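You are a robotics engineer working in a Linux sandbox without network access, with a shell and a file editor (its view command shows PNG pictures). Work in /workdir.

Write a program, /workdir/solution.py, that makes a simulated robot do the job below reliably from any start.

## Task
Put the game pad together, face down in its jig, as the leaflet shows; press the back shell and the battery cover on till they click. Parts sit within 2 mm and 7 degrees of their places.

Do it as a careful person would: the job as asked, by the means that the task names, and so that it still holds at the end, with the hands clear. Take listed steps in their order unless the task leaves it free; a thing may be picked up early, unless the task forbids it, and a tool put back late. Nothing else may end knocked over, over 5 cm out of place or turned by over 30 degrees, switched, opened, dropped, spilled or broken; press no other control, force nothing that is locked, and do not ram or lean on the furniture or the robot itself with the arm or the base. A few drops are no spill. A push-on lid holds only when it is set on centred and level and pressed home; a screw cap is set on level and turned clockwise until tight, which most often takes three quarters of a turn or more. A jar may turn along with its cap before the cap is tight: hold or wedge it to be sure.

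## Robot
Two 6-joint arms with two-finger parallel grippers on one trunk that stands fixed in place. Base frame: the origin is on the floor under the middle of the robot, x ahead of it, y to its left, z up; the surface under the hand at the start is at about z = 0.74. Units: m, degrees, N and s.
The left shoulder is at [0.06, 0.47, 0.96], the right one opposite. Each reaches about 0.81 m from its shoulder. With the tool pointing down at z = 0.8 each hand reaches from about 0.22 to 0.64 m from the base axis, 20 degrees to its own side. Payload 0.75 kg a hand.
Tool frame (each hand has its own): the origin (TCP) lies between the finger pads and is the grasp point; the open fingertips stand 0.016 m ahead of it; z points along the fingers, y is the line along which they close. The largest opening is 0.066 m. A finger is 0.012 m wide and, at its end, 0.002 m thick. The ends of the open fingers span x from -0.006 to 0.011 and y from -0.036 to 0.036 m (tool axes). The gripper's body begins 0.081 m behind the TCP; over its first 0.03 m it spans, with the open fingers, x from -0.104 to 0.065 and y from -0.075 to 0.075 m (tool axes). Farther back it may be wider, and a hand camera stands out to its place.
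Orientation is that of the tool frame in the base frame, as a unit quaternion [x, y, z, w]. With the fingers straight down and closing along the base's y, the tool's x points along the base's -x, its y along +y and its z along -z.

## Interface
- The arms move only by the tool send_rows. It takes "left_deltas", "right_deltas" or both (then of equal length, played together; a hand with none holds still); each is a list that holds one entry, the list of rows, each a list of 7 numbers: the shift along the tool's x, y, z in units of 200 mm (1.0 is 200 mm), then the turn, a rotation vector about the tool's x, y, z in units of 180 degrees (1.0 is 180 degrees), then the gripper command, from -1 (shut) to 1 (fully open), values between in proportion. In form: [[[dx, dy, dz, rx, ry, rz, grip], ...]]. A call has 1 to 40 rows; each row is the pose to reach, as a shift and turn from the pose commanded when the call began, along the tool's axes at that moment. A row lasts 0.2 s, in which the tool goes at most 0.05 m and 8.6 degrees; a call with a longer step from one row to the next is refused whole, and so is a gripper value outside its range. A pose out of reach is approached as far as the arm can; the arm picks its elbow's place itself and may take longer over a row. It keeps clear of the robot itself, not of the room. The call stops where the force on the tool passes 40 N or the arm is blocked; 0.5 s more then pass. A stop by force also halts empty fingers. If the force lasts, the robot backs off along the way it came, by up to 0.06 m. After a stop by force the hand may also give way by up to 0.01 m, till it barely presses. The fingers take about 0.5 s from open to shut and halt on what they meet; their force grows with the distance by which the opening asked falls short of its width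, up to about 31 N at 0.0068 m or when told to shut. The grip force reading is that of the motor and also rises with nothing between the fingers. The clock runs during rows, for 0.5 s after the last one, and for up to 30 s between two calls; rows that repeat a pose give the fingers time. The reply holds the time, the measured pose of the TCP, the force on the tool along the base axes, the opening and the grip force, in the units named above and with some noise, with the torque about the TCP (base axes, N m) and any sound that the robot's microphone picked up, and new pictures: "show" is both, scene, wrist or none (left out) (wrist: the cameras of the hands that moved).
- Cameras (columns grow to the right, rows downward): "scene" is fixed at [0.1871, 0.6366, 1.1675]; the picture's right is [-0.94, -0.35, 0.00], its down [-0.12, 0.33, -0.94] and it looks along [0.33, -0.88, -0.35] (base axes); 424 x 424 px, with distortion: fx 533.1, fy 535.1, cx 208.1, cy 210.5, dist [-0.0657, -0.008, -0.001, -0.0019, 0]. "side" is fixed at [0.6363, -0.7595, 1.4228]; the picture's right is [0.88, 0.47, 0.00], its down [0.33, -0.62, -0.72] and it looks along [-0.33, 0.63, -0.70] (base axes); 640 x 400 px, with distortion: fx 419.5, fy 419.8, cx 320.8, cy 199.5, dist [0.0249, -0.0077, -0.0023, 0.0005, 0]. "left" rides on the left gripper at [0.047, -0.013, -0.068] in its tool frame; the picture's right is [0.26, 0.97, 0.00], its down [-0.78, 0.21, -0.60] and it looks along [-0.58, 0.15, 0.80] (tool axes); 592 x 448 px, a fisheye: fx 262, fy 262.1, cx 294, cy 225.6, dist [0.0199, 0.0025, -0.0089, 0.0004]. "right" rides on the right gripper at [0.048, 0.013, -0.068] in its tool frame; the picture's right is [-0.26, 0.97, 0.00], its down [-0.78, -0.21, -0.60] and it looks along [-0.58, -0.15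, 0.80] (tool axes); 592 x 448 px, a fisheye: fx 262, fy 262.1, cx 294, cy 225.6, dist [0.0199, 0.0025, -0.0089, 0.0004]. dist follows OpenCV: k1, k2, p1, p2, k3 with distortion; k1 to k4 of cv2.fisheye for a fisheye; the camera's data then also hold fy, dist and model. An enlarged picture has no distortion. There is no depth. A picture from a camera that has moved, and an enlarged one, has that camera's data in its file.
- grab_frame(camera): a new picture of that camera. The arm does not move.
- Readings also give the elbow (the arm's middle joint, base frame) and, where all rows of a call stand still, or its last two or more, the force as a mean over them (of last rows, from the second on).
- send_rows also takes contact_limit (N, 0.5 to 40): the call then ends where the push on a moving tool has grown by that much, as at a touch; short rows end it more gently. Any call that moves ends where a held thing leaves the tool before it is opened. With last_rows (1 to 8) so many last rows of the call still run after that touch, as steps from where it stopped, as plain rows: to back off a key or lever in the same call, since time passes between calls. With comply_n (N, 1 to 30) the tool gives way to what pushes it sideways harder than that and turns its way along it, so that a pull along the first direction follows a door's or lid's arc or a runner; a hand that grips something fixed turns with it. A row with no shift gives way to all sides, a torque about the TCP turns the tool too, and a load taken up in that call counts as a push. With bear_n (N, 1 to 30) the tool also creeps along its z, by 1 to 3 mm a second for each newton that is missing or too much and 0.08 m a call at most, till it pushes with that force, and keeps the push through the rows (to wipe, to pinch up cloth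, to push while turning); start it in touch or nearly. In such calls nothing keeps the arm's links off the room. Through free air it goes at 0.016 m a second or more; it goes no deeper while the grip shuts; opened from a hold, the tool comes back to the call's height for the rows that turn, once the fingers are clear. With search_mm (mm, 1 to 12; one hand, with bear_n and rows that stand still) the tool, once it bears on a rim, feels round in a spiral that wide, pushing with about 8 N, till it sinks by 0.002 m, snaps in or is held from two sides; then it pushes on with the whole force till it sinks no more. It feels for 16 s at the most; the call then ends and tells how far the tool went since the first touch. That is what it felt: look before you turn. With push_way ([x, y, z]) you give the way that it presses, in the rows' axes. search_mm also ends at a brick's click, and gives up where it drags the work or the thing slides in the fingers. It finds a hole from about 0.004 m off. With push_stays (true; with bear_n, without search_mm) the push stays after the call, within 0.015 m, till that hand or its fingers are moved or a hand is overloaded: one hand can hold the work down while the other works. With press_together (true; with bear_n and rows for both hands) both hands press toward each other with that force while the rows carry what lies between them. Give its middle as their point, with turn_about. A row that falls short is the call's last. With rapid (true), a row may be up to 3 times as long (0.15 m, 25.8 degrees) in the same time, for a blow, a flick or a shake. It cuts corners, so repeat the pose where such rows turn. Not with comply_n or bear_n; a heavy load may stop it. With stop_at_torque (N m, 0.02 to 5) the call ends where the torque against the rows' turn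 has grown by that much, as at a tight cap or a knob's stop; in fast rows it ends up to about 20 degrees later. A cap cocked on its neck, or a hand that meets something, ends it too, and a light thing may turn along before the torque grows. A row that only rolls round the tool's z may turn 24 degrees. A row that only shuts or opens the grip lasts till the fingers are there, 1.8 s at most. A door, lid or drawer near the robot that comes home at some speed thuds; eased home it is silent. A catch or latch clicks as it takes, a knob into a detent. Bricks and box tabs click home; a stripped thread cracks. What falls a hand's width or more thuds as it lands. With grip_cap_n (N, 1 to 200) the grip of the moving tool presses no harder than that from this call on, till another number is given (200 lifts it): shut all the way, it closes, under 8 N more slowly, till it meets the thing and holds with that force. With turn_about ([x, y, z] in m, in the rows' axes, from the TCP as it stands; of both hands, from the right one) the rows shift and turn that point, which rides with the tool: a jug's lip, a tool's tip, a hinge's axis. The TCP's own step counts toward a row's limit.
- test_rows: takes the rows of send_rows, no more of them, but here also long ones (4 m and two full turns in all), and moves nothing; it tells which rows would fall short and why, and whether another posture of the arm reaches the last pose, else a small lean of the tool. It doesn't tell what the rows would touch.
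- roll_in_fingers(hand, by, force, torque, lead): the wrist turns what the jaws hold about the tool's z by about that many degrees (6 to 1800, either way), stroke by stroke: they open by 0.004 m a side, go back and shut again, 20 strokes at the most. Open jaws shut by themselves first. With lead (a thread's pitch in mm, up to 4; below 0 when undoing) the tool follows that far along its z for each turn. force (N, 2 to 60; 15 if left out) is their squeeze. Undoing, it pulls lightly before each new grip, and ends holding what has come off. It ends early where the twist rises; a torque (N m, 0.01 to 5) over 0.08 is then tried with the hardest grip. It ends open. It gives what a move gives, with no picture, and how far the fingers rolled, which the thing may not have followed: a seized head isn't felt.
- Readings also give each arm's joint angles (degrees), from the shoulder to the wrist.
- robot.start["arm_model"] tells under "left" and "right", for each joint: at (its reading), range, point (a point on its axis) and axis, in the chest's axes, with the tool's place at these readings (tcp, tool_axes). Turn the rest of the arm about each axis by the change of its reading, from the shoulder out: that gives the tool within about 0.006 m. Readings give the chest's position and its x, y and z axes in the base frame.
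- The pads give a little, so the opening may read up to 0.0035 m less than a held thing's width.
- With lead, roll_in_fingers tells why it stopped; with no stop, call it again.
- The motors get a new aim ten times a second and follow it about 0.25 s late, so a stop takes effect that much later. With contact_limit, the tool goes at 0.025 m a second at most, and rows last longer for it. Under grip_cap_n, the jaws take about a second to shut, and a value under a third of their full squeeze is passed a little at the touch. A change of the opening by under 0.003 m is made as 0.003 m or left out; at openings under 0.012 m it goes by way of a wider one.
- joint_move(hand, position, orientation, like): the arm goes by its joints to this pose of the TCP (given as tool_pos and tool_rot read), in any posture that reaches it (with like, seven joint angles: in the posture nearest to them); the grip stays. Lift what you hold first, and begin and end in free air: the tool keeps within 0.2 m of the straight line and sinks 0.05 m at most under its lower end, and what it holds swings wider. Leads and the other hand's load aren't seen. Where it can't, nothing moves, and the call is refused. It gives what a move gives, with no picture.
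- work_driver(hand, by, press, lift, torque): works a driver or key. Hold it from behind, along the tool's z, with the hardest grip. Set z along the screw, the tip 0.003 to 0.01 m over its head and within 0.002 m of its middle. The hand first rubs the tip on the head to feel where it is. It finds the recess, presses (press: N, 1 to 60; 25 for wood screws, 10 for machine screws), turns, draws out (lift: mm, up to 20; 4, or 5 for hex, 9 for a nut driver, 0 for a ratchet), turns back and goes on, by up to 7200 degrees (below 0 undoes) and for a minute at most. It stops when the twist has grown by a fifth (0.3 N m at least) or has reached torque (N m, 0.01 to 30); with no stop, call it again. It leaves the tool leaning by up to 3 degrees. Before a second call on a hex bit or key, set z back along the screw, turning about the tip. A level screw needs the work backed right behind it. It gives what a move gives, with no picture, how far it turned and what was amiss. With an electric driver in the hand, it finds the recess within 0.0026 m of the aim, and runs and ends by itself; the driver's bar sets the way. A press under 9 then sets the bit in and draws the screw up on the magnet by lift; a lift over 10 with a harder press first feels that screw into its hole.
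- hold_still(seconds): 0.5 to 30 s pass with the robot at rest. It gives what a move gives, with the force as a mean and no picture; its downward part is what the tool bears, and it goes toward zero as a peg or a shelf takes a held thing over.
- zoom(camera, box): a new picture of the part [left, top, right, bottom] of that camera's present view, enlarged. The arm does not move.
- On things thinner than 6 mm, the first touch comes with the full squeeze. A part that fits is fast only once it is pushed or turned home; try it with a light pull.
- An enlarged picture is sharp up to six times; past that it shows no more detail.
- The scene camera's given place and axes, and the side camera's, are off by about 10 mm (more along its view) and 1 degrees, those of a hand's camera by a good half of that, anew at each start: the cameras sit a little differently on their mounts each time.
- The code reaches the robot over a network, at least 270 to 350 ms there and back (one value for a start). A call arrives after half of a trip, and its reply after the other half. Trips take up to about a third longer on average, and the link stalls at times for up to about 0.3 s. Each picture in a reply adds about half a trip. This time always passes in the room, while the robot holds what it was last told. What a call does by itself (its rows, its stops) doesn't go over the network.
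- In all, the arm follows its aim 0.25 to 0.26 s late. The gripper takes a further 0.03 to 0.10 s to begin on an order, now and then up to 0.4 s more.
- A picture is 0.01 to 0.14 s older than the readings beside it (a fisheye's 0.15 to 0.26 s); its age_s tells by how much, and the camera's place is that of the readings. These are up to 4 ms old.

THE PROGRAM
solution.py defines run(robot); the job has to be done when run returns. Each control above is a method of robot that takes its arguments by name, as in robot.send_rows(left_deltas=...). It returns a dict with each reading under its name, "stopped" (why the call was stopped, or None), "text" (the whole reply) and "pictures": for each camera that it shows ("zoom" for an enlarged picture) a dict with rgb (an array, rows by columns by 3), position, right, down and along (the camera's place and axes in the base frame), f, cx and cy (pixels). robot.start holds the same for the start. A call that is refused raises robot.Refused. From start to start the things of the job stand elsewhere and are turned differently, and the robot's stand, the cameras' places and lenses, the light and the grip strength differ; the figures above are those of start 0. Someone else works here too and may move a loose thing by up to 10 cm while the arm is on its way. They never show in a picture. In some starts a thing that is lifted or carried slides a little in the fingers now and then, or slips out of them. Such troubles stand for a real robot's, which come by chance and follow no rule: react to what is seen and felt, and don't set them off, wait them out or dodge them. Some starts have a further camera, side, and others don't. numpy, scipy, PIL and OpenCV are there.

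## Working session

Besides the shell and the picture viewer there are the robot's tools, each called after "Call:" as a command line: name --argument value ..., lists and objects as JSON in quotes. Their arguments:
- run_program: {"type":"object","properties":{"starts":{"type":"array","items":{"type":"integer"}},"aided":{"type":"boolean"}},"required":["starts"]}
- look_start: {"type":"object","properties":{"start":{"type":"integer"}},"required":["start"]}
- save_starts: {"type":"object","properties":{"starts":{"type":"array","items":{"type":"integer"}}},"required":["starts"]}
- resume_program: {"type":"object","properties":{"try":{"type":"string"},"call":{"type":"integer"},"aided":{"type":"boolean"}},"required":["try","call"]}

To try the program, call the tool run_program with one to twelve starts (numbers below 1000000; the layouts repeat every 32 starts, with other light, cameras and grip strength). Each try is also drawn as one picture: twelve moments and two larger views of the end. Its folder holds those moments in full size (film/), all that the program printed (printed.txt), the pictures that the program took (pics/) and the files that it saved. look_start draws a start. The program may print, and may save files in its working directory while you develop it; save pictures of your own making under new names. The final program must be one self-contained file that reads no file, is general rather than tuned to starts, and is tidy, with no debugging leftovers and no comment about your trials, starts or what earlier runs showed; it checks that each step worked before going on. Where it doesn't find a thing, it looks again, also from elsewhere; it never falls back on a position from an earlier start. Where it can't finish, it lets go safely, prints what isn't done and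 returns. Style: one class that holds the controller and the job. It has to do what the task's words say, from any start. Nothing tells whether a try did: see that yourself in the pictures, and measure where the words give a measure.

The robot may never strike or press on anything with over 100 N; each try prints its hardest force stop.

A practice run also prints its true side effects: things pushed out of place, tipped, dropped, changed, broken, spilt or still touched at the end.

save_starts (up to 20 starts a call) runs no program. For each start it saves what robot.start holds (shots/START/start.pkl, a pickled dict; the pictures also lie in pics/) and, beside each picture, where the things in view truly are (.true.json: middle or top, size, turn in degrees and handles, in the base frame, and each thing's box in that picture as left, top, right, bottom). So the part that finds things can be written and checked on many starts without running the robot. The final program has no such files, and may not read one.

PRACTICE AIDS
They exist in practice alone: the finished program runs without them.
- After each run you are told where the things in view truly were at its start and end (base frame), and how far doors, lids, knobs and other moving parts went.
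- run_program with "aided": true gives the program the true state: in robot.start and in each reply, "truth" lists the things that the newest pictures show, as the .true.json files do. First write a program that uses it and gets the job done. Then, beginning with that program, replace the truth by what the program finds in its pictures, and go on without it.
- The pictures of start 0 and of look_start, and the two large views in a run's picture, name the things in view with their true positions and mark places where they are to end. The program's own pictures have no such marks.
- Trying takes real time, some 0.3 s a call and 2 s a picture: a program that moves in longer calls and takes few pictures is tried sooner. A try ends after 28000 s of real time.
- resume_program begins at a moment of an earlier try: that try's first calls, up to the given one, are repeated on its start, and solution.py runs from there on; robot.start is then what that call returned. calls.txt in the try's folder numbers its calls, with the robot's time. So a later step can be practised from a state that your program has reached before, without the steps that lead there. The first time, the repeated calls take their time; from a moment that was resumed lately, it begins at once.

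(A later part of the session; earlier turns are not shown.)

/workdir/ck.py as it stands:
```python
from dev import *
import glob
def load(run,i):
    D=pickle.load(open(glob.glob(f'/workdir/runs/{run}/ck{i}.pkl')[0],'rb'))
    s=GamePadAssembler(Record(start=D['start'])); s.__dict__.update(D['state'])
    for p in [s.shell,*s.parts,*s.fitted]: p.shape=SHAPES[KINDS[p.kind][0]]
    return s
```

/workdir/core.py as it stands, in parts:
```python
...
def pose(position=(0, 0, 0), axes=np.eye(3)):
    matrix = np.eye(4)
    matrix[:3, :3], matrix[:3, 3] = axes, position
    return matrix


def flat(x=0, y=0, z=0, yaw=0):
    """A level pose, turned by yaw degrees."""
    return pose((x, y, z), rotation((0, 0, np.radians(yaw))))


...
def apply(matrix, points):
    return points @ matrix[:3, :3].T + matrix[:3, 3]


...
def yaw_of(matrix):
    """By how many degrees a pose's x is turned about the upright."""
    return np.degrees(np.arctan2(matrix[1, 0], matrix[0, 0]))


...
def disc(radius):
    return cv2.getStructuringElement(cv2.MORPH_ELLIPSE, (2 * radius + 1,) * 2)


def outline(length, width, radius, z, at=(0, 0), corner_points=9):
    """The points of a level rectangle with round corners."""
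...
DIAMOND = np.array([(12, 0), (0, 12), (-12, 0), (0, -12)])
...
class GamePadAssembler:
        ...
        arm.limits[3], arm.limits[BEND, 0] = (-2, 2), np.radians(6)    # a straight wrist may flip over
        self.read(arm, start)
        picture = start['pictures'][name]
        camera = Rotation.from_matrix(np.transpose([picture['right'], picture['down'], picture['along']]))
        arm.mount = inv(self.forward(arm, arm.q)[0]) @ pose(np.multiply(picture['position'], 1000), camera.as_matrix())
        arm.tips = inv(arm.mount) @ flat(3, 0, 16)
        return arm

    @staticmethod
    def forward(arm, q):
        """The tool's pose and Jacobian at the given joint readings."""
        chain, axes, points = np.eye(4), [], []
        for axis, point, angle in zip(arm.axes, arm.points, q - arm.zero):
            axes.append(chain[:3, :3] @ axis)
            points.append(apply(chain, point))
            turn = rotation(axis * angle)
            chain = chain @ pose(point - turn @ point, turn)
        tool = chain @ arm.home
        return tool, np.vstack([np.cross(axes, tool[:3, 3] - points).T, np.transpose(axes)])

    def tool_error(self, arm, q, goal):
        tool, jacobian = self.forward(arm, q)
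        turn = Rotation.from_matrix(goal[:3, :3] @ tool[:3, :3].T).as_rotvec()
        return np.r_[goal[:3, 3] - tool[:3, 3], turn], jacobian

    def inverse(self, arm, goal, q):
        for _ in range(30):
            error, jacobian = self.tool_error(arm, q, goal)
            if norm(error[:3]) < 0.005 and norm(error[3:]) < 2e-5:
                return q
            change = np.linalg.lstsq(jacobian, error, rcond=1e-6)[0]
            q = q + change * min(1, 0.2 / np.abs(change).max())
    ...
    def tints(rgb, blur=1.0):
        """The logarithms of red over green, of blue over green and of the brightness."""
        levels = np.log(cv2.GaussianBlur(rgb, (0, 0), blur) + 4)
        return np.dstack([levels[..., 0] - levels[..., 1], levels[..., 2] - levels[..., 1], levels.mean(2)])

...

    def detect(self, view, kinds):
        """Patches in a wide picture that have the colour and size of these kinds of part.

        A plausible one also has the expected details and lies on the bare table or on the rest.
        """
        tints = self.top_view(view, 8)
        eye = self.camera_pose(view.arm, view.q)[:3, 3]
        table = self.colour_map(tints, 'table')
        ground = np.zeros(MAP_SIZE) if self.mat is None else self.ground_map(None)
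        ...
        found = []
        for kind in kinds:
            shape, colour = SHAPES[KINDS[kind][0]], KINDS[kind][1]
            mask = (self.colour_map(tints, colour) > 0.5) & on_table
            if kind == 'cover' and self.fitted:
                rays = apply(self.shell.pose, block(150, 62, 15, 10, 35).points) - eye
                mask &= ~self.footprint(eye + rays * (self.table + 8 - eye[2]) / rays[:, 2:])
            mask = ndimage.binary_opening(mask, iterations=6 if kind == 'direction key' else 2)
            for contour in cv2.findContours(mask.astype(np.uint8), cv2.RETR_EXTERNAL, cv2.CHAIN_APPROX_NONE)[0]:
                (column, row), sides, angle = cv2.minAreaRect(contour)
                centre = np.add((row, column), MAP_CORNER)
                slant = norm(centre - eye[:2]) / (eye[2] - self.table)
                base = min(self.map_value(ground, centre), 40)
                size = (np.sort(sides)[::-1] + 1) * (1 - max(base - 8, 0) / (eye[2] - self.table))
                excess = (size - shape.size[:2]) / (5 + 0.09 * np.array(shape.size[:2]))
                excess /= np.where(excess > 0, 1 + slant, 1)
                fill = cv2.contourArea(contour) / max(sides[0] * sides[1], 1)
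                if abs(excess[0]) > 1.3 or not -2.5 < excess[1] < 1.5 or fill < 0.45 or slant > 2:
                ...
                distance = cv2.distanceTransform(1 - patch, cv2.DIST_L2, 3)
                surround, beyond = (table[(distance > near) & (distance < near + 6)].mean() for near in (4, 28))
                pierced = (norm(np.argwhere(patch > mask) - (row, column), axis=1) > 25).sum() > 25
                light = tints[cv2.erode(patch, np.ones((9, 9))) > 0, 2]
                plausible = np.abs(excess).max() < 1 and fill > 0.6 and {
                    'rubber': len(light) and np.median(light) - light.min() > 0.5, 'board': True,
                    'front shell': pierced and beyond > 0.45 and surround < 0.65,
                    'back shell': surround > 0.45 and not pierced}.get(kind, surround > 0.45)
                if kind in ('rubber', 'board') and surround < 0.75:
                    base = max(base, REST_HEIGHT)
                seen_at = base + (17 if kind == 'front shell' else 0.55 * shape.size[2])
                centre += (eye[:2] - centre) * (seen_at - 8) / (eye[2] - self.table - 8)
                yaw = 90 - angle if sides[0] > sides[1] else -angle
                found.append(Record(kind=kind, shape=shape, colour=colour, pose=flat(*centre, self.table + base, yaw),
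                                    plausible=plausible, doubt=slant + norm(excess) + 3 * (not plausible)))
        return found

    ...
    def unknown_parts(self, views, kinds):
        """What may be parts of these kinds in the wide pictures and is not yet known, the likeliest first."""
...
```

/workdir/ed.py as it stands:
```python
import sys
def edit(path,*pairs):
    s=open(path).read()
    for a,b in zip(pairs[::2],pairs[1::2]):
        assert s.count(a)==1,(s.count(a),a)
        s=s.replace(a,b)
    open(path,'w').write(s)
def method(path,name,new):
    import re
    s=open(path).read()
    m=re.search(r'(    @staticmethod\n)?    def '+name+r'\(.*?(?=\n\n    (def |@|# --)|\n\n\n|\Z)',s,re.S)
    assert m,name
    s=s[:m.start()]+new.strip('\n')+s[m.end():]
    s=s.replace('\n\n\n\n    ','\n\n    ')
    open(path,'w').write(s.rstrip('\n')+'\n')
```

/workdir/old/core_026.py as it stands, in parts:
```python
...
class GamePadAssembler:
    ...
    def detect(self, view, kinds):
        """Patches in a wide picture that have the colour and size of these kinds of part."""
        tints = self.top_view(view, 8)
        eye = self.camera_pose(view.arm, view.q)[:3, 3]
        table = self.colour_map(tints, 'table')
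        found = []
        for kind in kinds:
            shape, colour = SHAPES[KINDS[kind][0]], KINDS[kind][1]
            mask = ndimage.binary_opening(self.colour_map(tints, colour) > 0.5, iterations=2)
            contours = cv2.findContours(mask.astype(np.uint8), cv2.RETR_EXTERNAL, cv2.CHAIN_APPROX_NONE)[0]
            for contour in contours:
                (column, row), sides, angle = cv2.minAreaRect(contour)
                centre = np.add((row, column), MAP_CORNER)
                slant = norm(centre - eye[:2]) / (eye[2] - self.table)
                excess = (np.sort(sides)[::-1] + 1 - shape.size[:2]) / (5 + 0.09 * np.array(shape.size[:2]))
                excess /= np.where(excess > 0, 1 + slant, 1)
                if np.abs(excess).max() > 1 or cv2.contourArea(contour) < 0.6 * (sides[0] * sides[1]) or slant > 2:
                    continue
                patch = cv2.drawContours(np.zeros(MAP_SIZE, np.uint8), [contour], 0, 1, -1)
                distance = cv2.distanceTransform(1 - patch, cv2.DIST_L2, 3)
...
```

View /workdir/pics/m1.png

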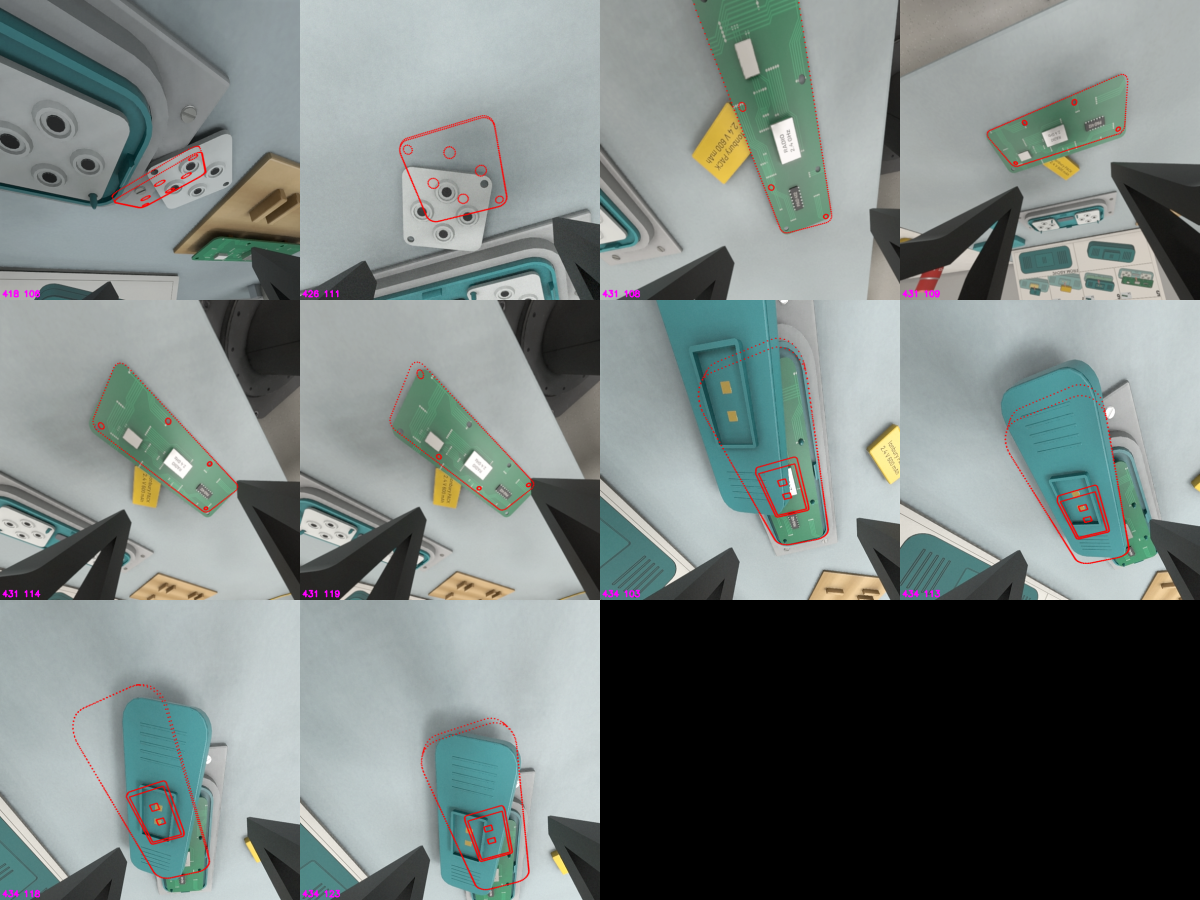

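```bash
cd /workdir; cp core.py old/core_062.py; cat > e8.py <<'E'
from ed import *
edit('core.py',
'''    def detect(self, view, kinds):''','''    @staticmethod
    def dotted_squares(tints):
        """The outlines of rubbers in a top view, found by their four black dots."""
        spots = cv2.morphologyEx(tints[..., 2], cv2.MORPH_BLACKHAT, disc(5))
        wide, turns = cv2.dilate(spots, disc(1)), np.arange(0, 90, 7.5)
        scores = np.array([np.min([np.roll(wide, np.rint(dot).astype(int), (0, 1))
                                   for dot in 1.03 * DIAMOND @ flat(yaw=turn)[:2, :2].T], axis=0) for turn in turns])
        pale = (np.hypot(tints[..., 0], tints[..., 1]) < 0.2) & (tints[..., 2] > -0.6)
        labels, count = ndimage.label(ndimage.binary_dilation((scores.max(0) - spots > 0.5) & pale, iterations=2))
        squares = []
        for cell in ndimage.maximum_position(scores.max(0), labels, range(1, count + 1)):
            corners = apply(flat(*cell, 0, turns[scores[:, cell[0], cell[1]].argmax()]), outline(44, 44, 0, 0))
            squares.append(np.rint(corners[:, None, 1::-1]).astype(np.int32))
        return squares

    def detect(self, view, kinds):''',
'''            for contour in cv2.findContours(mask.astype(np.uint8), cv2.RETR_EXTERNAL, cv2.CHAIN_APPROX_NONE)[0]:
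''','''            contours = cv2.findContours(mask.astype(np.uint8), cv2.RETR_EXTERNAL, cv2.CHAIN_APPROX_NONE)[0]
            for contour in [*contours, *(self.dotted_squares(tints) if kind == 'rubber' else ())]:
''',
'''                if kind in ('rubber', 'board') and surround < 0.75:''','''                if kind in ('rubber', 'board') and surround < 0.75 and self.mat is None:''')
E
python e8.py; cat > t60.py <<'E'
from ck import *
out=pickle.load(open('lost.pkl','rb'))
for run,i,name,xy,close,wide in out[:3]:
    s=load(run,i); s.parts=[p for p in s.parts if p.kind!=name]; L=[]; t=time.time()
    for v in wide:
        v.rgb=v.lens['rgb'].astype(np.float32); v.arm=s.arms[v.arm.name=='right']
        U=s.unknown_parts([v],[name])
        if U: L.append(' '.join(f'({p.pose[0,3]-xy[0]:.0f},{p.pose[1,3]-xy[1]:.0f},z{p.pose[2,3]-s.table:.0f},y{yaw_of(p.pose)%90:.0f},d{p.doubt:.1f})' for p in U))
    print(run,len(wide),round(time.time()-t),' | '.join(L))
E
python t60.py
```

```text
062_start418 16 9 (1,-12,z5,y52,d1.4) | (1,4,z0,y52,d0.8) | (-1,5,z0,y52,d0.7) | (-1,4,z0,y52,d0.6) | (-0,11,z0,y52,d1.2) | (-25,-186,z16,y23,d0.9) | (-27,-184,z16,y14,d1.0)
062_start426 25 13 (4,4,z0,y67,d0.5) | (6,3,z0,y67,d0.6) | (5,3,z0,y60,d0.4) | (4,5,z0,y67,d0.9) | (4,5,z0,y67,d1.0) | (5,1,z0,y67,d1.0) | (6,2,z0,y60,d0.9) | (5,2,z0,y67,d0.9) | (5,-1,z0,y67,d1.5) | (7,3,z0,y60,d0.7) (38,-102,z5,y40,d5.6) | (6,3,z0,y60,d0.5) | (5,4,z0,y67,d0.9) | (6,5,z0,y67,d1.0) | (6,3,z0,y67,d0.5) | (4,4,z0,y67,d0.6) | (5,6,z0,y67,d1.2) | (-9,4,z0,y86,d5.5) (96,72,z5,y48,d6.4) | (81,70,z0,y72,d6.4)
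062_start428 25 13 (1,4,z0,y82,d0.5) (67,57,z5,y70,d6.4) | (5,0,z5,y76,d0.7) | (3,2,z0,y76,d0.5) | (4,-8,z5,y60,d0.9) | (5,-12,z0,y60,d0.9) | (4,0,z5,y76,d0.6) | (3,1,z5,y76,d0.6) | (1,6,z0,y82,d0.6) | (54,61,z5,y67,d6.3)
```

```bash
cd /workdir && ls -la | head -120 && wc -l core.py && diff old/core_062.py core.py
```

```text
total 414768
drwxr-xr-x   8 agent agent      4096 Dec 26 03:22 .
drwxr-xr-x  22 root  root       4096 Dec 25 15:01 ..
drwxr-xr-x   2 agent agent      4096 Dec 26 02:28 __pycache__
-rw-r--r--   1 agent agent       296 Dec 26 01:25 ab.py
-rw-r--r--   1 agent agent  89304393 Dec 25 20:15 btn.pkl
-rw-r--r--   1 agent agent      2782 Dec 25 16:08 bundle.py
-rw-r--r--   1 agent agent       293 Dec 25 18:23 ck.py
-rw-r--r--   1 agent agent       691 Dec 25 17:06 cmpv.py
-rw-r--r--   1 agent agent      1081 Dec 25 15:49 col.py
-rw-r--r--   1 agent agent     93767 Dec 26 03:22 core.py
-rw-r--r--   1 agent agent     10891 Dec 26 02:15 dev.py
-rw-r--r--   1 agent agent       467 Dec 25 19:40 e1.py
-rw-r--r--   1 agent agent      3129 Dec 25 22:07 e2.py
-rw-r--r--   1 agent agent      4635 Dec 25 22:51 e3.py
-rw-r--r--   1 agent agent      1077 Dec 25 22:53 e4.py
-rw-r--r--   1 agent agent       483 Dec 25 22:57 e5.py
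-rw-r--r--   1 agent agent      5519 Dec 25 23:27 e6.py
-rw-r--r--   1 agent agent       202 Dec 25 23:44 e7.py
-rw-r--r--   1 agent agent      1632 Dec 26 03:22 e8.py
-rw-r--r--   1 agent agent       526 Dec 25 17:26 ed.py
-rw-r--r--   1 agent agent       702 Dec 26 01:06 fin.py
-rw-r--r--   1 agent agent       351 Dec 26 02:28 flat.py
-rw-r--r--   1 agent agent       273 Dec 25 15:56 fm.py
-rw-r--r--   1 agent agent       454 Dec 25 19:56 lb.sh
-rw-r--r--   1 agent agent       641 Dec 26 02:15 lc.sh
-rw-r--r--   1 agent agent       127 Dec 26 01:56 leaf.py
-rw-r--r--   1 agent agent      1620 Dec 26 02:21 lean.py
-rw-r--r--   1 agent agent       118 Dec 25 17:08 lg.sh
-rw-r--r--   1 agent agent      4947 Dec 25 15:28 lib0.py
-rw-r--r--   1 agent agent 112372670 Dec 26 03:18 lost.pkl
-rw-r--r--   1 agent agent       566 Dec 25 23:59 mix.py
-rw-r--r--   1 agent agent       916 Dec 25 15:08 mont.py
drwxr-xr-x   2 agent agent      4096 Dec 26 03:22 old
drwxr-xr-x   2 agent agent      4096 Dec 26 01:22 pics
-rw-r--r--   1 agent agent        91 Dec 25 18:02 plain.py
-rw-r--r--   1 agent agent  67908752 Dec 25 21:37 prof.pkl
-rw-r--r--   1 agent agent      1977 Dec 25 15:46 reach.py
-rw-r--r--   1 agent agent       397 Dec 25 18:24 reg.py
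drwxr-xr-x 162 agent agent      4096 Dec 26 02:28 runs
-rw-r--r--   1 agent agent       519 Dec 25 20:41 sab.py
drwxr-xr-x  18 agent agent      4096 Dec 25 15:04 shots
-rw-r--r--   1 agent agent       133 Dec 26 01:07 show.py
-rw-r--r--   1 agent agent       550 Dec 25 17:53 sm.sh
-rw-r--r--   1 agent agent       582 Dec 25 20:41 smoke.py
-rw-r--r--   1 agent agent       351 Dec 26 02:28 solution.py
-rw-r--r--   1 agent agent      1220 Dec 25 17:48 st1.py
drwxr-xr-x   3 agent agent      4096 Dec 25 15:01 start0
-rw-r--r--   1 agent agent       111 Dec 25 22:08 str.py
-rw-r--r--   1 agent agent       684 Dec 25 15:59 t1.py
-rw-r--r--   1 agent agent      1250 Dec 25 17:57 t10.py
-rw-r--r--   1 agent agent       795 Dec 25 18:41 t11.py
-rw-r--r--   1 agent agent       236 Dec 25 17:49 t11b.py
-rw-r--r--   1 agent agent       674 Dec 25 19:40 t12.py
-rw-r--r--   1 agent agent       419 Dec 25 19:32 t13.py
-rw-r--r--   1 agent agent       489 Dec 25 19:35 t14.py
-rw-r--r--   1 agent agent      1028 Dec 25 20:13 t15.py
-rw-r--r--   1 agent agent       988 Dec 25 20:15 t16.py
-rw-r--r--   1 agent agent       780 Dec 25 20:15 t17.py
-rw-r--r--   1 agent agent       647 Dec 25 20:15 t18.py
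-rw-r--r--   1 agent agent      1288 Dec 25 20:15 t19.py
-rw-r--r--   1 agent agent       922 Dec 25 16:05 t2.py
-rw-r--r--   1 agent agent       941 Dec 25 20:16 t20.py
-rw-r--r--   1 agent agent      1075 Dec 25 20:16 t21.py
-rw-r--r--   1 agent agent      1678 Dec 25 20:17 t22.py
-rw-r--r--   1 agent agent       454 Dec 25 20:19 t23.py
-rw-r--r--   1 agent agent      1837 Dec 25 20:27 t24.py
-rw-r--r--   1 agent agent       692 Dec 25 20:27 t25.py
-rw-r--r--   1 agent agent      1140 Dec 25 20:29 t26.py
-rw-r--r--   1 agent agent      1345 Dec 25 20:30 t27.py
-rw-r--r--   1 agent agent      1054 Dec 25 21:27 t28.py
-rw-r--r--   1 agent agent       777 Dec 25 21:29 t29.py
-rw-r--r--   1 agent agent       442 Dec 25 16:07 t3.py
-rw-r--r--   1 agent agent       851 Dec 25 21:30 t30.py
-rw-r--r--   1 agent agent       602 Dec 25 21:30 t31.py
-rw-r--r--   1 agent agent       427 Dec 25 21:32 t32.py
-rw-r--r--   1 agent agent       810 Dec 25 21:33 t33.py
-rw-r--r--   1 agent agent      1566 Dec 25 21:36 t34.py
-rw-r--r--   1 agent agent      1390 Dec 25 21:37 t35.py
-rw-r--r--   1 agent agent       757 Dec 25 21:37 t36.py
-rw-r--r--   1 agent agent       612 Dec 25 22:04 t37.py
-rw-r--r--   1 agent agent       791 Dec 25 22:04 t38.py
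-rw-r--r--   1 agent agent       985 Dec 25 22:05 t39.py
-rw-r--r--   1 agent agent       979 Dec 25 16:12 t4.py
-rw-r--r--   1 agent agent       698 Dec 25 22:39 t40.py
-rw-r--r--   1 agent agent      1145 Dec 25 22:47 t41.py
-rw-r--r--   1 agent agent       930 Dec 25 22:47 t42.py
-rw-r--r--   1 agent agent       529 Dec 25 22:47 t43.py
-rw-r--r--   1 agent agent       412 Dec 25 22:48 t44.py
-rw-r--r--   1 agent agent      1274 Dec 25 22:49 t45.py
-rw-r--r--   1 agent agent       505 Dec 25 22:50 t46.py
-rw-r--r--   1 agent agent       779 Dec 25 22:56 t47.py
-rw-r--r--   1 agent agent      1163 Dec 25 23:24 t48.py
-rw-r--r--   1 agent agent       836 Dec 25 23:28 t49.py
-rw-r--r--   1 agent agent      1009 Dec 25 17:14 t5.py
-rw-r--r--   1 agent agent       616 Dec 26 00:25 t50.py
-rw-r--r--   1 agent agent       765 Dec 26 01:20 t51.py
-rw-r--r--   1 agent agent       629 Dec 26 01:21 t52.py
-rw-r--r--   1 agent agent      1250 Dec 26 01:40 t53.py
-rw-r--r--   1 agent agent      1223 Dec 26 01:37 t54.py
-rw-r--r--   1 agent agent       298 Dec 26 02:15 t55.py
-rw-r--r--   1 agent agent       990 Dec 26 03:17 t56.py
-rw-r--r--   1 agent agent       789 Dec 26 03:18 t57.py
-rw-r--r--   1 agent agent       883 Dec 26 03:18 t58.py
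-rw-r--r--   1 agent agent       955 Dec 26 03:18 t59.py
-rw-r--r--   1 agent agent       150 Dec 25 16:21 t6.py
-rw-r--r--   1 agent agent       546 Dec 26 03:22 t60.py
-rw-r--r--   1 agent agent       469 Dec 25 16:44 t7.py
-rw-r--r--   1 agent agent       451 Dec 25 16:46 t8.py
-rw-r--r--   1 agent agent       921 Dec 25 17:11 t9.py
-rw-r--r--   1 agent agent 154572266 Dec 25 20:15 toppled.pkl
-rw-r--r--   1 agent agent       316 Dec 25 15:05 tru.py
-rw-r--r--   1 agent agent       205 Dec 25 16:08 two.py
1650 core.py
751a752,766
>     @staticmethod
>     def dotted_squares(tints):
>         """The outlines of rubbers in a top view, found by their four black dots."""
>         spots = cv2.morphologyEx(tints[..., 2], cv2.MORPH_BLACKHAT, disc(5))
>         wide, turns = cv2.dilate(spots, disc(1)), np.arange(0, 90, 7.5)
>         scores = np.array([np.min([np.roll(wide, np.rint(dot).astype(int), (0, 1))
>                                    for dot in 1.03 * DIAMOND @ flat(yaw=turn)[:2, :2].T], axis=0) for turn in turns])
>         pale = (np.hypot(tints[..., 0], tints[..., 1]) < 0.2) & (tints[..., 2] > -0.6)
>         labels, count = ndimage.label(ndimage.binary_dilation((scores.max(0) - spots > 0.5) & pale, iterations=2))
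>         squares = []
>         for cell in ndimage.maximum_position(scores.max(0), labels, range(1, count + 1)):
>             corners = apply(flat(*cell, 0, turns[scores[:, cell[0], cell[1]].argmax()]), outline(44, 44, 0, 0))
>             squares.append(np.rint(corners[:, None, 1::-1]).astype(np.int32))
>         return squares
> 
770c785,786
<             for contour in cv2.findContours(mask.astype(np.uint8), cv2.RETR_EXTERNAL, cv2.CHAIN_APPROX_NONE)[0]:
---
>             contours = cv2.findContours(mask.astype(np.uint8), cv2.RETR_EXTERNAL, cv2.CHAIN_APPROX_NONE)[0]
>             for contour in [*contours, *(self.dotted_squares(tints) if kind == 'rubber' else ())]:
790c806
<                 if kind in ('rubber', 'board') and surround < 0.75:
---
>                 if kind in ('rubber', 'board') and surround < 0.75 and self.mat is None:
```

```bash
cd /workdir && sed -n 1,420p core.py
```

```text
"""Put the game pad together in its jig.

Lengths are in millimetres. A pose is a 4 x 4 matrix; a part's frame lies in the middle of its
underside, with x along its length and z up. A hand's frame lies between the ends of its
fingers, with the axes of the tool.
"""
from collections import Counter
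from contextlib import suppress
from itertools import product
from types import SimpleNamespace as Record

import cv2
import numpy as np
from numpy.linalg import inv, norm
from scipy import ndimage
from scipy.optimize import least_squares, linprog
from scipy.spatial import ConvexHull
from scipy.spatial.transform import Rotation


# ---------------------------------------------------------------------------- geometry

def rotation(vector):
    return cv2.Rodrigues(np.array(vector, float))[0]


def pose(position=(0, 0, 0), axes=np.eye(3)):
    matrix = np.eye(4)
    matrix[:3, :3], matrix[:3, 3] = axes, position
    return matrix


def flat(x=0, y=0, z=0, yaw=0):
    """A level pose, turned by yaw degrees."""
    return pose((x, y, z), rotation((0, 0, np.radians(yaw))))


def downward(position, heading, tilt):
    """A hand pose with the fingers leaning from straight down toward the heading."""
    return flat(*position, heading) @ pose(axes=rotation((0, -np.radians(tilt), 0)) @ np.diag([-1.0, 1.0, -1.0]))


def step(change):
    """The pose for a small shift and rotation vector."""
    return pose(change[:3], rotation(change[3:]))


def difference(start, end):
    """The shift and rotation vector from start to end, in the axes of start."""
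    relative = inv(start) @ end
    return np.r_[relative[:3, 3], Rotation.from_matrix(relative[:3, :3]).as_rotvec()]


def apply(matrix, points):
    return points @ matrix[:3, :3].T + matrix[:3, 3]


def spread(x, y, z, tilt, yaw, pitch=None):
    """The covariance of a pose from its standard deviations in millimetres and degrees."""
    return np.diag(np.r_[x, y, z, np.radians([tilt, pitch or tilt, yaw])] ** 2)


def carry_spread(covariance, placed):
    """The covariance of a pose in its own axes, from that of the frame in which it is placed."""
    back = placed[:3, :3].T
    adjoint = np.block([[back, back @ np.cross(placed[:3, 3], np.eye(3))], [np.zeros((3, 3)), back]])
    return adjoint @ covariance @ adjoint.T


def lean(matrix):
    """By how many degrees a pose's z leans from the upright."""
    return np.degrees(np.arccos(np.clip(matrix[..., 2, 2], -1, 1)))


def yaw_of(matrix):
    """By how many degrees a pose's x is turned about the upright."""
    return np.degrees(np.arctan2(matrix[1, 0], matrix[0, 0]))


def lowest_tip(hand):
    """The height of the lowest corner of the fingertips."""
    return hand[2, 3] - 5 * abs(hand[2, 0])


def wrap(angle):
    return (angle + np.pi) % (2 * np.pi) - np.pi


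def ramp(value, low, high):
    return np.clip((value - low) / (high - low), 0, 1)


def disc(radius):
    return cv2.getStructuringElement(cv2.MORPH_ELLIPSE, (2 * radius + 1,) * 2)


def outline(length, width, radius, z, at=(0, 0), corner_points=9):
    """The points of a level rectangle with round corners."""
    points = []
    for quarter, signs in enumerate([(1, 1), (-1, 1), (-1, -1), (1, -1)]):
        angles = (quarter + np.linspace(0, 1, corner_points)) * np.pi / 2
        centre = np.multiply(signs, (length / 2 - radius, width / 2 - radius)) + at
        points.append(centre + radius * np.c_[np.cos(angles), np.sin(angles)])
    points = np.vstack(points)
    return np.c_[points, np.full(len(points), z)]


def circle(radius, z, at=(0, 0)):
    return outline(2 * radius, 2 * radius, radius, z, at)


def solid(*outlines, hollow=False):
    """The convex body round some outlines. A hollow one hides nothing."""
    points = np.vstack(outlines)
    planes = np.unique(ConvexHull(points).equations.round(5), axis=0)
    return Record(points=points, planes=planes, hollow=hollow)


def block(length, width, radius, bottom, top, at=(0, 0), bevels=(0, 0), corner_points=9, hollow=False):
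    """An upright body, bevelled at the bottom and at the top."""
    levels = [(bevels[0], bottom), (0, bottom + bevels[0]), (0, top - bevels[1]), (bevels[1], top)]
    return solid(*[outline(length - 2 * inset, width - 2 * inset, max(radius - inset, 0.3 * radius), z, at,
                           corner_points) for inset, z in levels], hollow=hollow)


def peg(radius, bottom, top, at=(0, 0), bevels=(0, 0)):
    return block(2 * radius, 2 * radius, radius, bottom, top, at, bevels)


def surface(shape, placed):
    """The corner points of a shape at a pose."""
    return apply(placed, np.vstack([body.points for body in shape.solids]))


def postures(shape):
    """The poses in which a shape can rest on level ground, with its middle over the origin; upright first."""
    profile = surface(shape, np.eye(4))[:, 1:]
    hull, poses = ConvexHull(profile), []
    for (y, z, offset), (a, b) in zip(hull.equations, hull.simplices):
        if y > -0.01 and norm(profile[a] - profile[b]) > 5.5:
            axes = rotation((-np.arctan2(y, -z), 0, 0))
            poses.append(pose((0, -axes[1, 2] * shape.size[2] / 2, -offset), axes))
    return sorted(poses, key=lean)


# ---------------------------------------------------------------------------- the parts

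PINS = [(-24, -18), (24, -18), (-60, 18), (60, 18)]
CATCHES = [(14, 3, (0, -26)), (14, 3, (0, 26)), (3, 14, (-70, 0)), (3, 14, (70, 0))]
DIAMOND = np.array([(12, 0), (0, 12), (-12, 0), (0, -12)])
CROSS = [(x, y) for a, b in [(1, 0), (0, 1), (-1, 0), (0, -1)]
         for x, y in np.array([(13.88, -4.88), (13.88, 4.88), (4.88, 4.88)]) @ [(a, b), (-b, a)]]


# Solids give a part's outline. Marks are borders of its colour and creases are other sharp edges.
SHAPES = {
    'front shell': Record(
        size=(146, 58, 19),
        solids=[block(146, 58, 14.1, 14.9, 19, hollow=True)]
        + [solid(circle(1.5, 18.7, at), circle(1.5, 25.5, at), circle(0.6, 28, at)) for at in PINS],
        marks=[circle(5.64, 16, at) for at in DIAMOND + (42, 0)] + [circle(3.87, 16, (x, -6)) for x in (-9, 9)]
        + [np.array([(x - 42, y, 16) for x, y in CROSS])],
        creases=[outline(142, 54, 12.1, 19)]),
    'button': Record(
        size=(13, 13, 11.5), marks=[], creases=[circle(6.62, 11), circle(6.62, 8.9), circle(4, 0)],
        solids=[peg(6.62, 8.9, 11.6, bevels=(0, 0.6)), solid(circle(4, 0), circle(5.3, 1.6), circle(5.3, 8.9))]),
    'key': Record(
        size=(31, 31, 11.5), marks=[], creases=[circle(15.55, 10.8)],
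        solids=[peg(15.55, 8.5, 11.5, bevels=(0, 0.7))]
        + [block(*sides, 0.1, 0, 8.5, bevels=(0.9, 0), corner_points=2) for sides in [(27.1, 9.1), (9.1, 27.1)]]),
    'strip': Record(
        size=(32, 11, 10.4), marks=[], creases=[outline(31.85, 11, 3, 10.1)],
        solids=[block(31.85, 11, 3, 8, 10.4, bevels=(0.4, 0.3))]
        + [peg(3.55, 0, 8, (x, 0), bevels=(0.6, 0)) for x in (-9, 9)]),
    'rubber': Record(
        size=(44, 44, 4), solids=[block(43.9, 43.9, 5.1, 0, 2.45)], creases=[outline(43.9, 43.9, 5.1, 2.45)],
        marks=[circle(2.62, 3.25, at) for at in DIAMOND] + [circle(2, 2.45, (x, -x)) for x in (-18, 18)]),
    'board': Record(
        size=(132, 46, 7), solids=[block(132.1, 45.9, 6, 0.9, 1.5)], creases=[],
        marks=[circle(2, 1.5, at) for at in PINS]),
    'back shell': Record(
        size=(146, 58, 18),
        solids=[block(146, 58, 14.1, 0, 13.7, bevels=(0, 0.3)), block(46, 29.9, 2, 13.7, 18, hollow=True)],
        marks=[outline(5.1, 6.1, 0.1, 13.9, (x, 0)) for x in (-6.5, 6.5)],
        creases=[outline(42, 26, 0.3, 18), outline(145.7, 57.7, 14, 13.6)]),
    'battery': Record(
        size=(41, 25, 9), marks=[], creases=[],
        solids=[block(40.75, 24.8, 0.9, 0, 9, bevels=(0.7, 0.7), corner_points=2)]),
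    'cover': Record(
        size=(50, 34, 12), marks=[], creases=[outline(46.4, 30.4, 0.5, 0), outline(50.3, 34.3, 2.6, 10.5)],
        solids=[block(50.3, 34.3, 2.6, 0, 11.9, bevels=(0, 0.8))]),
}

# What each kind of part looks like: its shape and its colour.
KINDS = {
    'front shell': ('front shell', 'teal'), 'direction key': ('key', 'dark'), 'start strip': ('strip', 'dark'),
    'orange button': ('button', 'orange'), 'cream button': ('button', 'cream'), 'rubber': ('rubber', 'white'),
    'board': ('board', 'green'), 'back shell': ('back shell', 'teal'), 'battery': ('battery', 'yellow'),
    'cover': ('cover', 'teal'),
}

TOPPLING = ('direction key', 'start strip', 'orange button', 'cream button', 'cover')

# The jig with the front shell in it, from the outside in, for keeping the fingers clear.
JIG = [outline(193.5, 79.2, 2, 4.8), outline(158.8, 70.8, 18, 14.9), outline(146, 58, 14, 19), outline(142, 54, 12, 16),
       *[outline(length, width, 0.5, 23, at) for length, width, at in CATCHES], *[circle(1.5, 28, at) for at in PINS]]

FLOOR = block(146, 58, 14, 1, 16)

# How each shape may be gripped: the force, the heights of the fingertips in its frame (the first is
# preferred) and the grips, each as the hand's heading, the width between the fingers and a shift along the heading.
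ALL_ROUND = range(0, 360, 15)
GRIPS = {
    'button': (24, (6.4, 7.5, 8.7), [(heading, 13, 0) for heading in ALL_ROUND]),
    'key': (24, (6.6, 7.5, 8.5), [(heading, 31, 0) for heading in ALL_ROUND]),
    'strip': (24, (6, 7, 8), [(90, 32, 0), (90, 32, 2.5), (270, 32, 0), (270, 32, 2.5), (0, 11, 0), (180, 11, 0)]),
    'rubber': (12, (-2, 0), [(heading, 44, shift) for heading in (0, 90, 180, 270) for shift in (0, -8)]),
    'board': (16, (-2, 0), [(heading, 46, shift) for heading in (0, 180) for shift in (18, -18, -35)]),
    'back shell': (16, (6,), [(heading, 58, shift) for heading in (0, 180) for shift in (0, -15, -30)]),
    'battery': (16, (4.5,), [(0, 25, 0), (90, 41, 0), (180, 25, 0), (270, 41, 0)]),
    'cover': (12, (5,), [(0, 34, 0), (90, 50, 0), (180, 34, 0), (270, 50, 0)]),
}

# Where each shape may be pressed on.
PRESS_SPOTS = {
    'button': [(x, y, 11.5) for x, y in DIAMOND / 4], 'key': [(x, y, 11.5) for x, y in DIAMOND / 2],
    'strip': [(-7, 0, 10.4), (7, 0, 10.4)],
    'rubber': [(-10, 10, 2.5), (10, -10, 2.5)], 'board': [(-48, -4, 1.5), (48, -4, 1.5)],
    'back shell': [(0, 0, 13.9), (-50, 0, 13.7), (50, 0, 13.7)], 'battery': [(-10, 0, 9), (10, 0, 9)],
    'cover': [(0, 0, 11.9), (-14, 0, 11.9), (14, 0, 11.9)],
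}

# The leaflet's steps: the part, what it goes onto, its seat there, the turns at which it fits,
# how far above the seat it begins to engage and whether it has to click.
STEPS = [Record(kind=kind, base=base, seat=seat, turns=turns, entry=entry, clicks=clicks)
         for kind, base, seat, turns, entry, clicks in [
    ('direction key', 'front shell', flat(-42, 0, 7.5), (0, 90, 180, 270), 8.5, False),
    ('start strip', 'front shell', flat(0, -6, 8), (0, 180), 8, False),
    ('orange button', 'front shell', flat(30, 0, 7.4), ALL_ROUND, 8.6, False),
    ('orange button', 'front shell', flat(42, -12, 7.4), ALL_ROUND, 8.6, False),
    ('cream button', 'front shell', flat(42, 12, 7.4), ALL_ROUND, 8.6, False),
    ('cream button', 'front shell', flat(54, 0, 7.4), ALL_ROUND, 8.6, False),
    ('rubber', 'front shell', flat(-42, 0, 19), (0, 180), 9, False),
    ('rubber', 'front shell', flat(42, 0, 19), (90, 270), 9, False),
    ('board', 'front shell', flat(0, 0, 23), (0,), 5, False),
    ('back shell', 'front shell', flat(0, 0, 19), (0, 180), 4.5, True),
    ('battery', 'back shell', flat(0, 0, 13.9), (0, 180), 4.1, False),
    ('cover', 'back shell', flat(0, 0, 13.7), (0, 180), 4.5, True),
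]]

TABLE_HEIGHT = 740.0
REST_HEIGHT = 13.5
WORK_RADIUS = 420.0                                          # how far from the jig parts are sought and laid
MAP_CORNER, MAP_SIZE = np.array([200, -560]), (600, 1120)    # the top view: 1 mm a cell, rows along x
JOINTS = [0, 1, 3, 4, 5, 6]                                  # the readings that belong to real joints
SHOULDER, BEND, WRIST = 1, 4, [3, 4, 5]
FULL_OPENING = 66.0
VIEW_SHIFTS = [(0, 0), (-55, -35), (35, 55)]                 # for each round of wide pictures
WRIST_TO_TIPS = 216.0
ARM_LENGTH = 606.0
PICK_GAP, RELEASE_GAP = 9.0, 4.0                             # how much wider than a part the fingers open
GOOD_MATCH, FAIR_MATCH = 0.84, 0.7                           # shares of a part's edges that a picture must show
CROSSING = 70.0                                              # at this height a held part clears the game pad
TOPPLED = 35.0                                               # degrees of lean
RIGHTING_TILTS = range(-40, 60, 10)
RELAY_COST = 9.0
MAX_REACH = 585.0                                            # from the shoulder to the wrist
LEEWAY = 10.0                                                # by how much an arm may exceed its limits at need
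SHOULDER_LEVEL = np.radians(80.5)                            # the shoulder's reading with the upper arm level
TRUNK_FRONT = 258.0                                          # how far ahead a low hand must stay


class Unreachable(RuntimeError):
    """The arm cannot take a pose."""


class GamePadAssembler:
    """Controls both arms and does the job."""

    def __init__(self, robot):
        self.robot = robot
        self.arms = [self.describe_arm(name) for name in ('left', 'right')]
        self.busy = self.arms[1]  # the arm that has the middle of the table
        self.table = TABLE_HEIGHT
        self.shell = None       # the front shell's record, as for a part
        self.parts = []         # the loose ones
        self.fitted = []
        self.sightings = []     # (arm, joint angles, pose of the shell in the camera's frame)
        self.clicked = False    # whether a catch was heard to take since the last part was picked up
        self.misses = 0         # how often in a row the hand has failed to pick up a part
        self.mat = None         # which map cells belong to the work area
        self.clutter = None     # how high the things that are no parts may stand, per map cell

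    # ------------------------------------------------------------------------ kinematics

    def describe_arm(self, name):
        start = self.robot.start
        model, chest = start['arm_model'][name], np.array(start['chest position'])
        axes = np.array(model['axis'])[JOINTS]
        points = (np.array(model['point'])[JOINTS] + chest) * 1000
        arm = Record(
            name=name, side=1 if name == 'left' else -1, axes=axes / norm(axes, axis=1)[:, None], points=points,
            shoulder=points[1], zero=np.radians(model['at'])[JOINTS], limits=np.radians(model['range'])[JOINTS],
            home=pose((model['tcp'] + chest) * 1000, Rotation.from_matrix(np.transpose(model['tool_axes'])).as_matrix()),
            aim=None, grip=FULL_OPENING, bias=np.zeros(6), slack=np.zeros(6), errors=np.zeros(12), white=None)
        arm.limits[3], arm.limits[BEND, 0] = (-2, 2), np.radians(6)    # a straight wrist may flip over
        self.read(arm, start)
        picture = start['pictures'][name]
        camera = Rotation.from_matrix(np.transpose([picture['right'], picture['down'], picture['along']]))
        arm.mount = inv(self.forward(arm, arm.q)[0]) @ pose(np.multiply(picture['position'], 1000), camera.as_matrix())
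        arm.tips = inv(arm.mount) @ flat(3, 0, 16)
        return arm

    @staticmethod
    def forward(arm, q):
        """The tool's pose and Jacobian at the given joint readings."""
        chain, axes, points = np.eye(4), [], []
        for axis, point, angle in zip(arm.axes, arm.points, q - arm.zero):
            axes.append(chain[:3, :3] @ axis)
            points.append(apply(chain, point))
            turn = rotation(axis * angle)
            chain = chain @ pose(point - turn @ point, turn)
        tool = chain @ arm.home
        return tool, np.vstack([np.cross(axes, tool[:3, 3] - points).T, np.transpose(axes)])

    def tool_error(self, arm, q, goal):
        tool, jacobian = self.forward(arm, q)
        turn = Rotation.from_matrix(goal[:3, :3] @ tool[:3, :3].T).as_rotvec()
        return np.r_[goal[:3, 3] - tool[:3, 3], turn], jacobian

    def inverse(self, arm, goal, q):
        for _ in range(30):
            error, jacobian = self.tool_error(arm, q, goal)
            if norm(error[:3]) < 0.005 and norm(error[3:]) < 2e-5:
                return q
            change = np.linalg.lstsq(jacobian, error, rcond=1e-6)[0]
            q = q + change * min(1, 0.2 / np.abs(change).max())
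        raise Unreachable('a pose is out of reach')

    def camera_pose(self, arm, q, errors=None):
        """Where the hand camera truly is, given the errors of the joints' zeros and of its mount."""
        errors = arm.errors if errors is None else errors
        return self.forward(arm, q + errors[:6])[0] @ arm.mount @ step(errors[6:])

    def hand_pose(self, arm):
        return self.camera_pose(arm, arm.q) @ arm.tips

    def joints_for(self, arm, hand, near):
        tool = hand @ inv(arm.mount @ step(arm.errors[6:]) @ arm.tips)
        q = self.inverse(arm, tool, near + arm.errors[:6]) - arm.errors[:6]
        if (q < np.minimum(arm.limits[:, 0], arm.q - 0.01)).any() or (q > np.maximum(arm.limits[:, 1], arm.q + 0.01)).any():
            raise Unreachable('a pose is beyond the range of a joint')
        return q

    @staticmethod
    def reach(arm, hands):
        """How far the wrist is from the shoulder at these hand poses."""
        return norm(hands[..., :3, 3] - WRIST_TO_TIPS * hands[..., :3, 2] - arm.shoulder, axis=-1)

    @staticmethod
    def bearings(arm, hands):
        """The direction from the shoulder to the hand, and the hand's heading from that direction."""
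        azimuth = np.arctan2(hands[..., 1, 3] - arm.shoulder[1], hands[..., 0, 3] - arm.shoulder[0])
        return azimuth, wrap(np.arctan2(-hands[..., 0, 1], hands[..., 1, 1]) - azimuth)

    def strain(self, arm, hands, leeway=0):
        """How awkward the hand poses are for the arm; infinite where it must not go."""
        reach, turn = self.reach(arm, hands), np.degrees(self.bearings(arm, hands)[1])
        wrist = hands[..., :3, 3] - WRIST_TO_TIPS * hands[..., :3, 2] - arm.shoulder
        out = norm(wrist[..., :2], axis=-1)
        elbow, rise = np.arccos(np.clip(reach / ARM_LENGTH, 0, 1)), np.arctan2(wrist[..., 2], out)
        outward = (wrist[..., :2] * hands[..., :2, 2]).sum(-1) / out
        bend = np.degrees(np.arctan2(-hands[..., 2, 2], outward) - elbow + rise - arm.errors[BEND])
        travel = np.degrees(arm.limits[SHOULDER, 1] + arm.errors[SHOULDER] - SHOULDER_LEVEL + elbow + rise)
        room = hands[..., 0, 3] - 110 * hands[..., 0, 2].clip(0) + 0.3 * (hands[..., 2, 3] - self.table) - TRUNK_FRONT
        cost = (((reach - 520).clip(0) / 20) ** 2 + (turn / 80) ** 2 + ((25 - bend).clip(0) / 10) ** 2
                + (2 - travel).clip(0) ** 2 + ((20 - room).clip(0) / 8) ** 2)
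        allowed = ((reach < MAX_REACH + leeway) & (np.abs(turn) < 135 + leeway) & (bend > 10 - leeway / 4) & (bend < 100)
                   & (travel > 0.8 - leeway / 12) & (room > -leeway / 3))
        return np.where(allowed, cost, np.inf)

    # ------------------------------------------------------------------------ motion

    def read(self, arm, reply):
        """Take the arm's state from a reply. The joint and tool readings together beat their rounding."""
        q = np.radians(reply[f'{arm.name}_joint angles'])[JOINTS]
        tool = pose(np.multiply(reply[f'{arm.name}_tool_pos'], 1000),
                    Rotation.from_quat(reply[f'{arm.name}_tool_rot']).as_matrix())
        error, jacobian = self.tool_error(arm, q, tool)
        weights = 1 / np.repeat([0.1, 7e-4], 3)
        system = np.vstack([jacobian * weights[:, None], np.eye(6) / 5.5e-4])
        arm.q = q + np.linalg.lstsq(system, np.r_[error * weights, np.zeros(6)], rcond=None)[0]
        arm.opening = reply[f'{arm.name}_opening'] * 1000

    def dead_band(self, arm, q):
        """How far each joint sags from its aim, and how far the aim must lead to overcome its friction."""
        lever = norm((self.forward(arm, q)[0][:3, 3] - arm.shoulder)[:2]) / 1000
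        sag = np.radians([0, 2.8 * lever, 0.32, 0, 0.07, 0]) + arm.bias
        return sag, np.radians([0.16, 0.55 + 1.3 * lever, 0.47, 0.1, 0.2, 0.15]) + arm.slack

    def take_aim(self, arm):
        """Command the arm to stay where it is, so that the commanded pose is known."""
        arm.aim = self.forward(arm, arm.q - self.dead_band(arm, arm.q)[0])[0]
        self.read(arm, self.robot.joint_move(hand=arm.name, position=(arm.aim[:3, 3] / 1000).tolist(),
                                             orientation=Rotation.from_matrix(arm.aim[:3, :3]).as_quat().tolist()))

    def unflip(self, arm):
        """Bring a wrist that has flipped over back to its usual posture, well above the table."""
        self.send(arm, [flat(z=100) @ arm.aim])
        usual = arm.q * (1, 1, 1, 1, -1, 1) - np.pi * np.sign(arm.q) * (0, 0, 0, 1, 0, 1)
        self.follow(arm, list(np.linspace(arm.q, usual, 24)), touching=True)

    def send(self, arm, aims, **options):
        """Play the tool poses as rows. Returns the last reply; a stop drops the rows after it."""
        rows = []
        for aim in aims:
            last = rows[-1] if rows else arm.aim
            change = difference(last, aim)
            count = int(max(norm(change[:3]) / 45, norm(change[3:]) / 0.14)) + 1
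            rows += [last @ step(change * (i + 1) / count) for i in range(count)]
```

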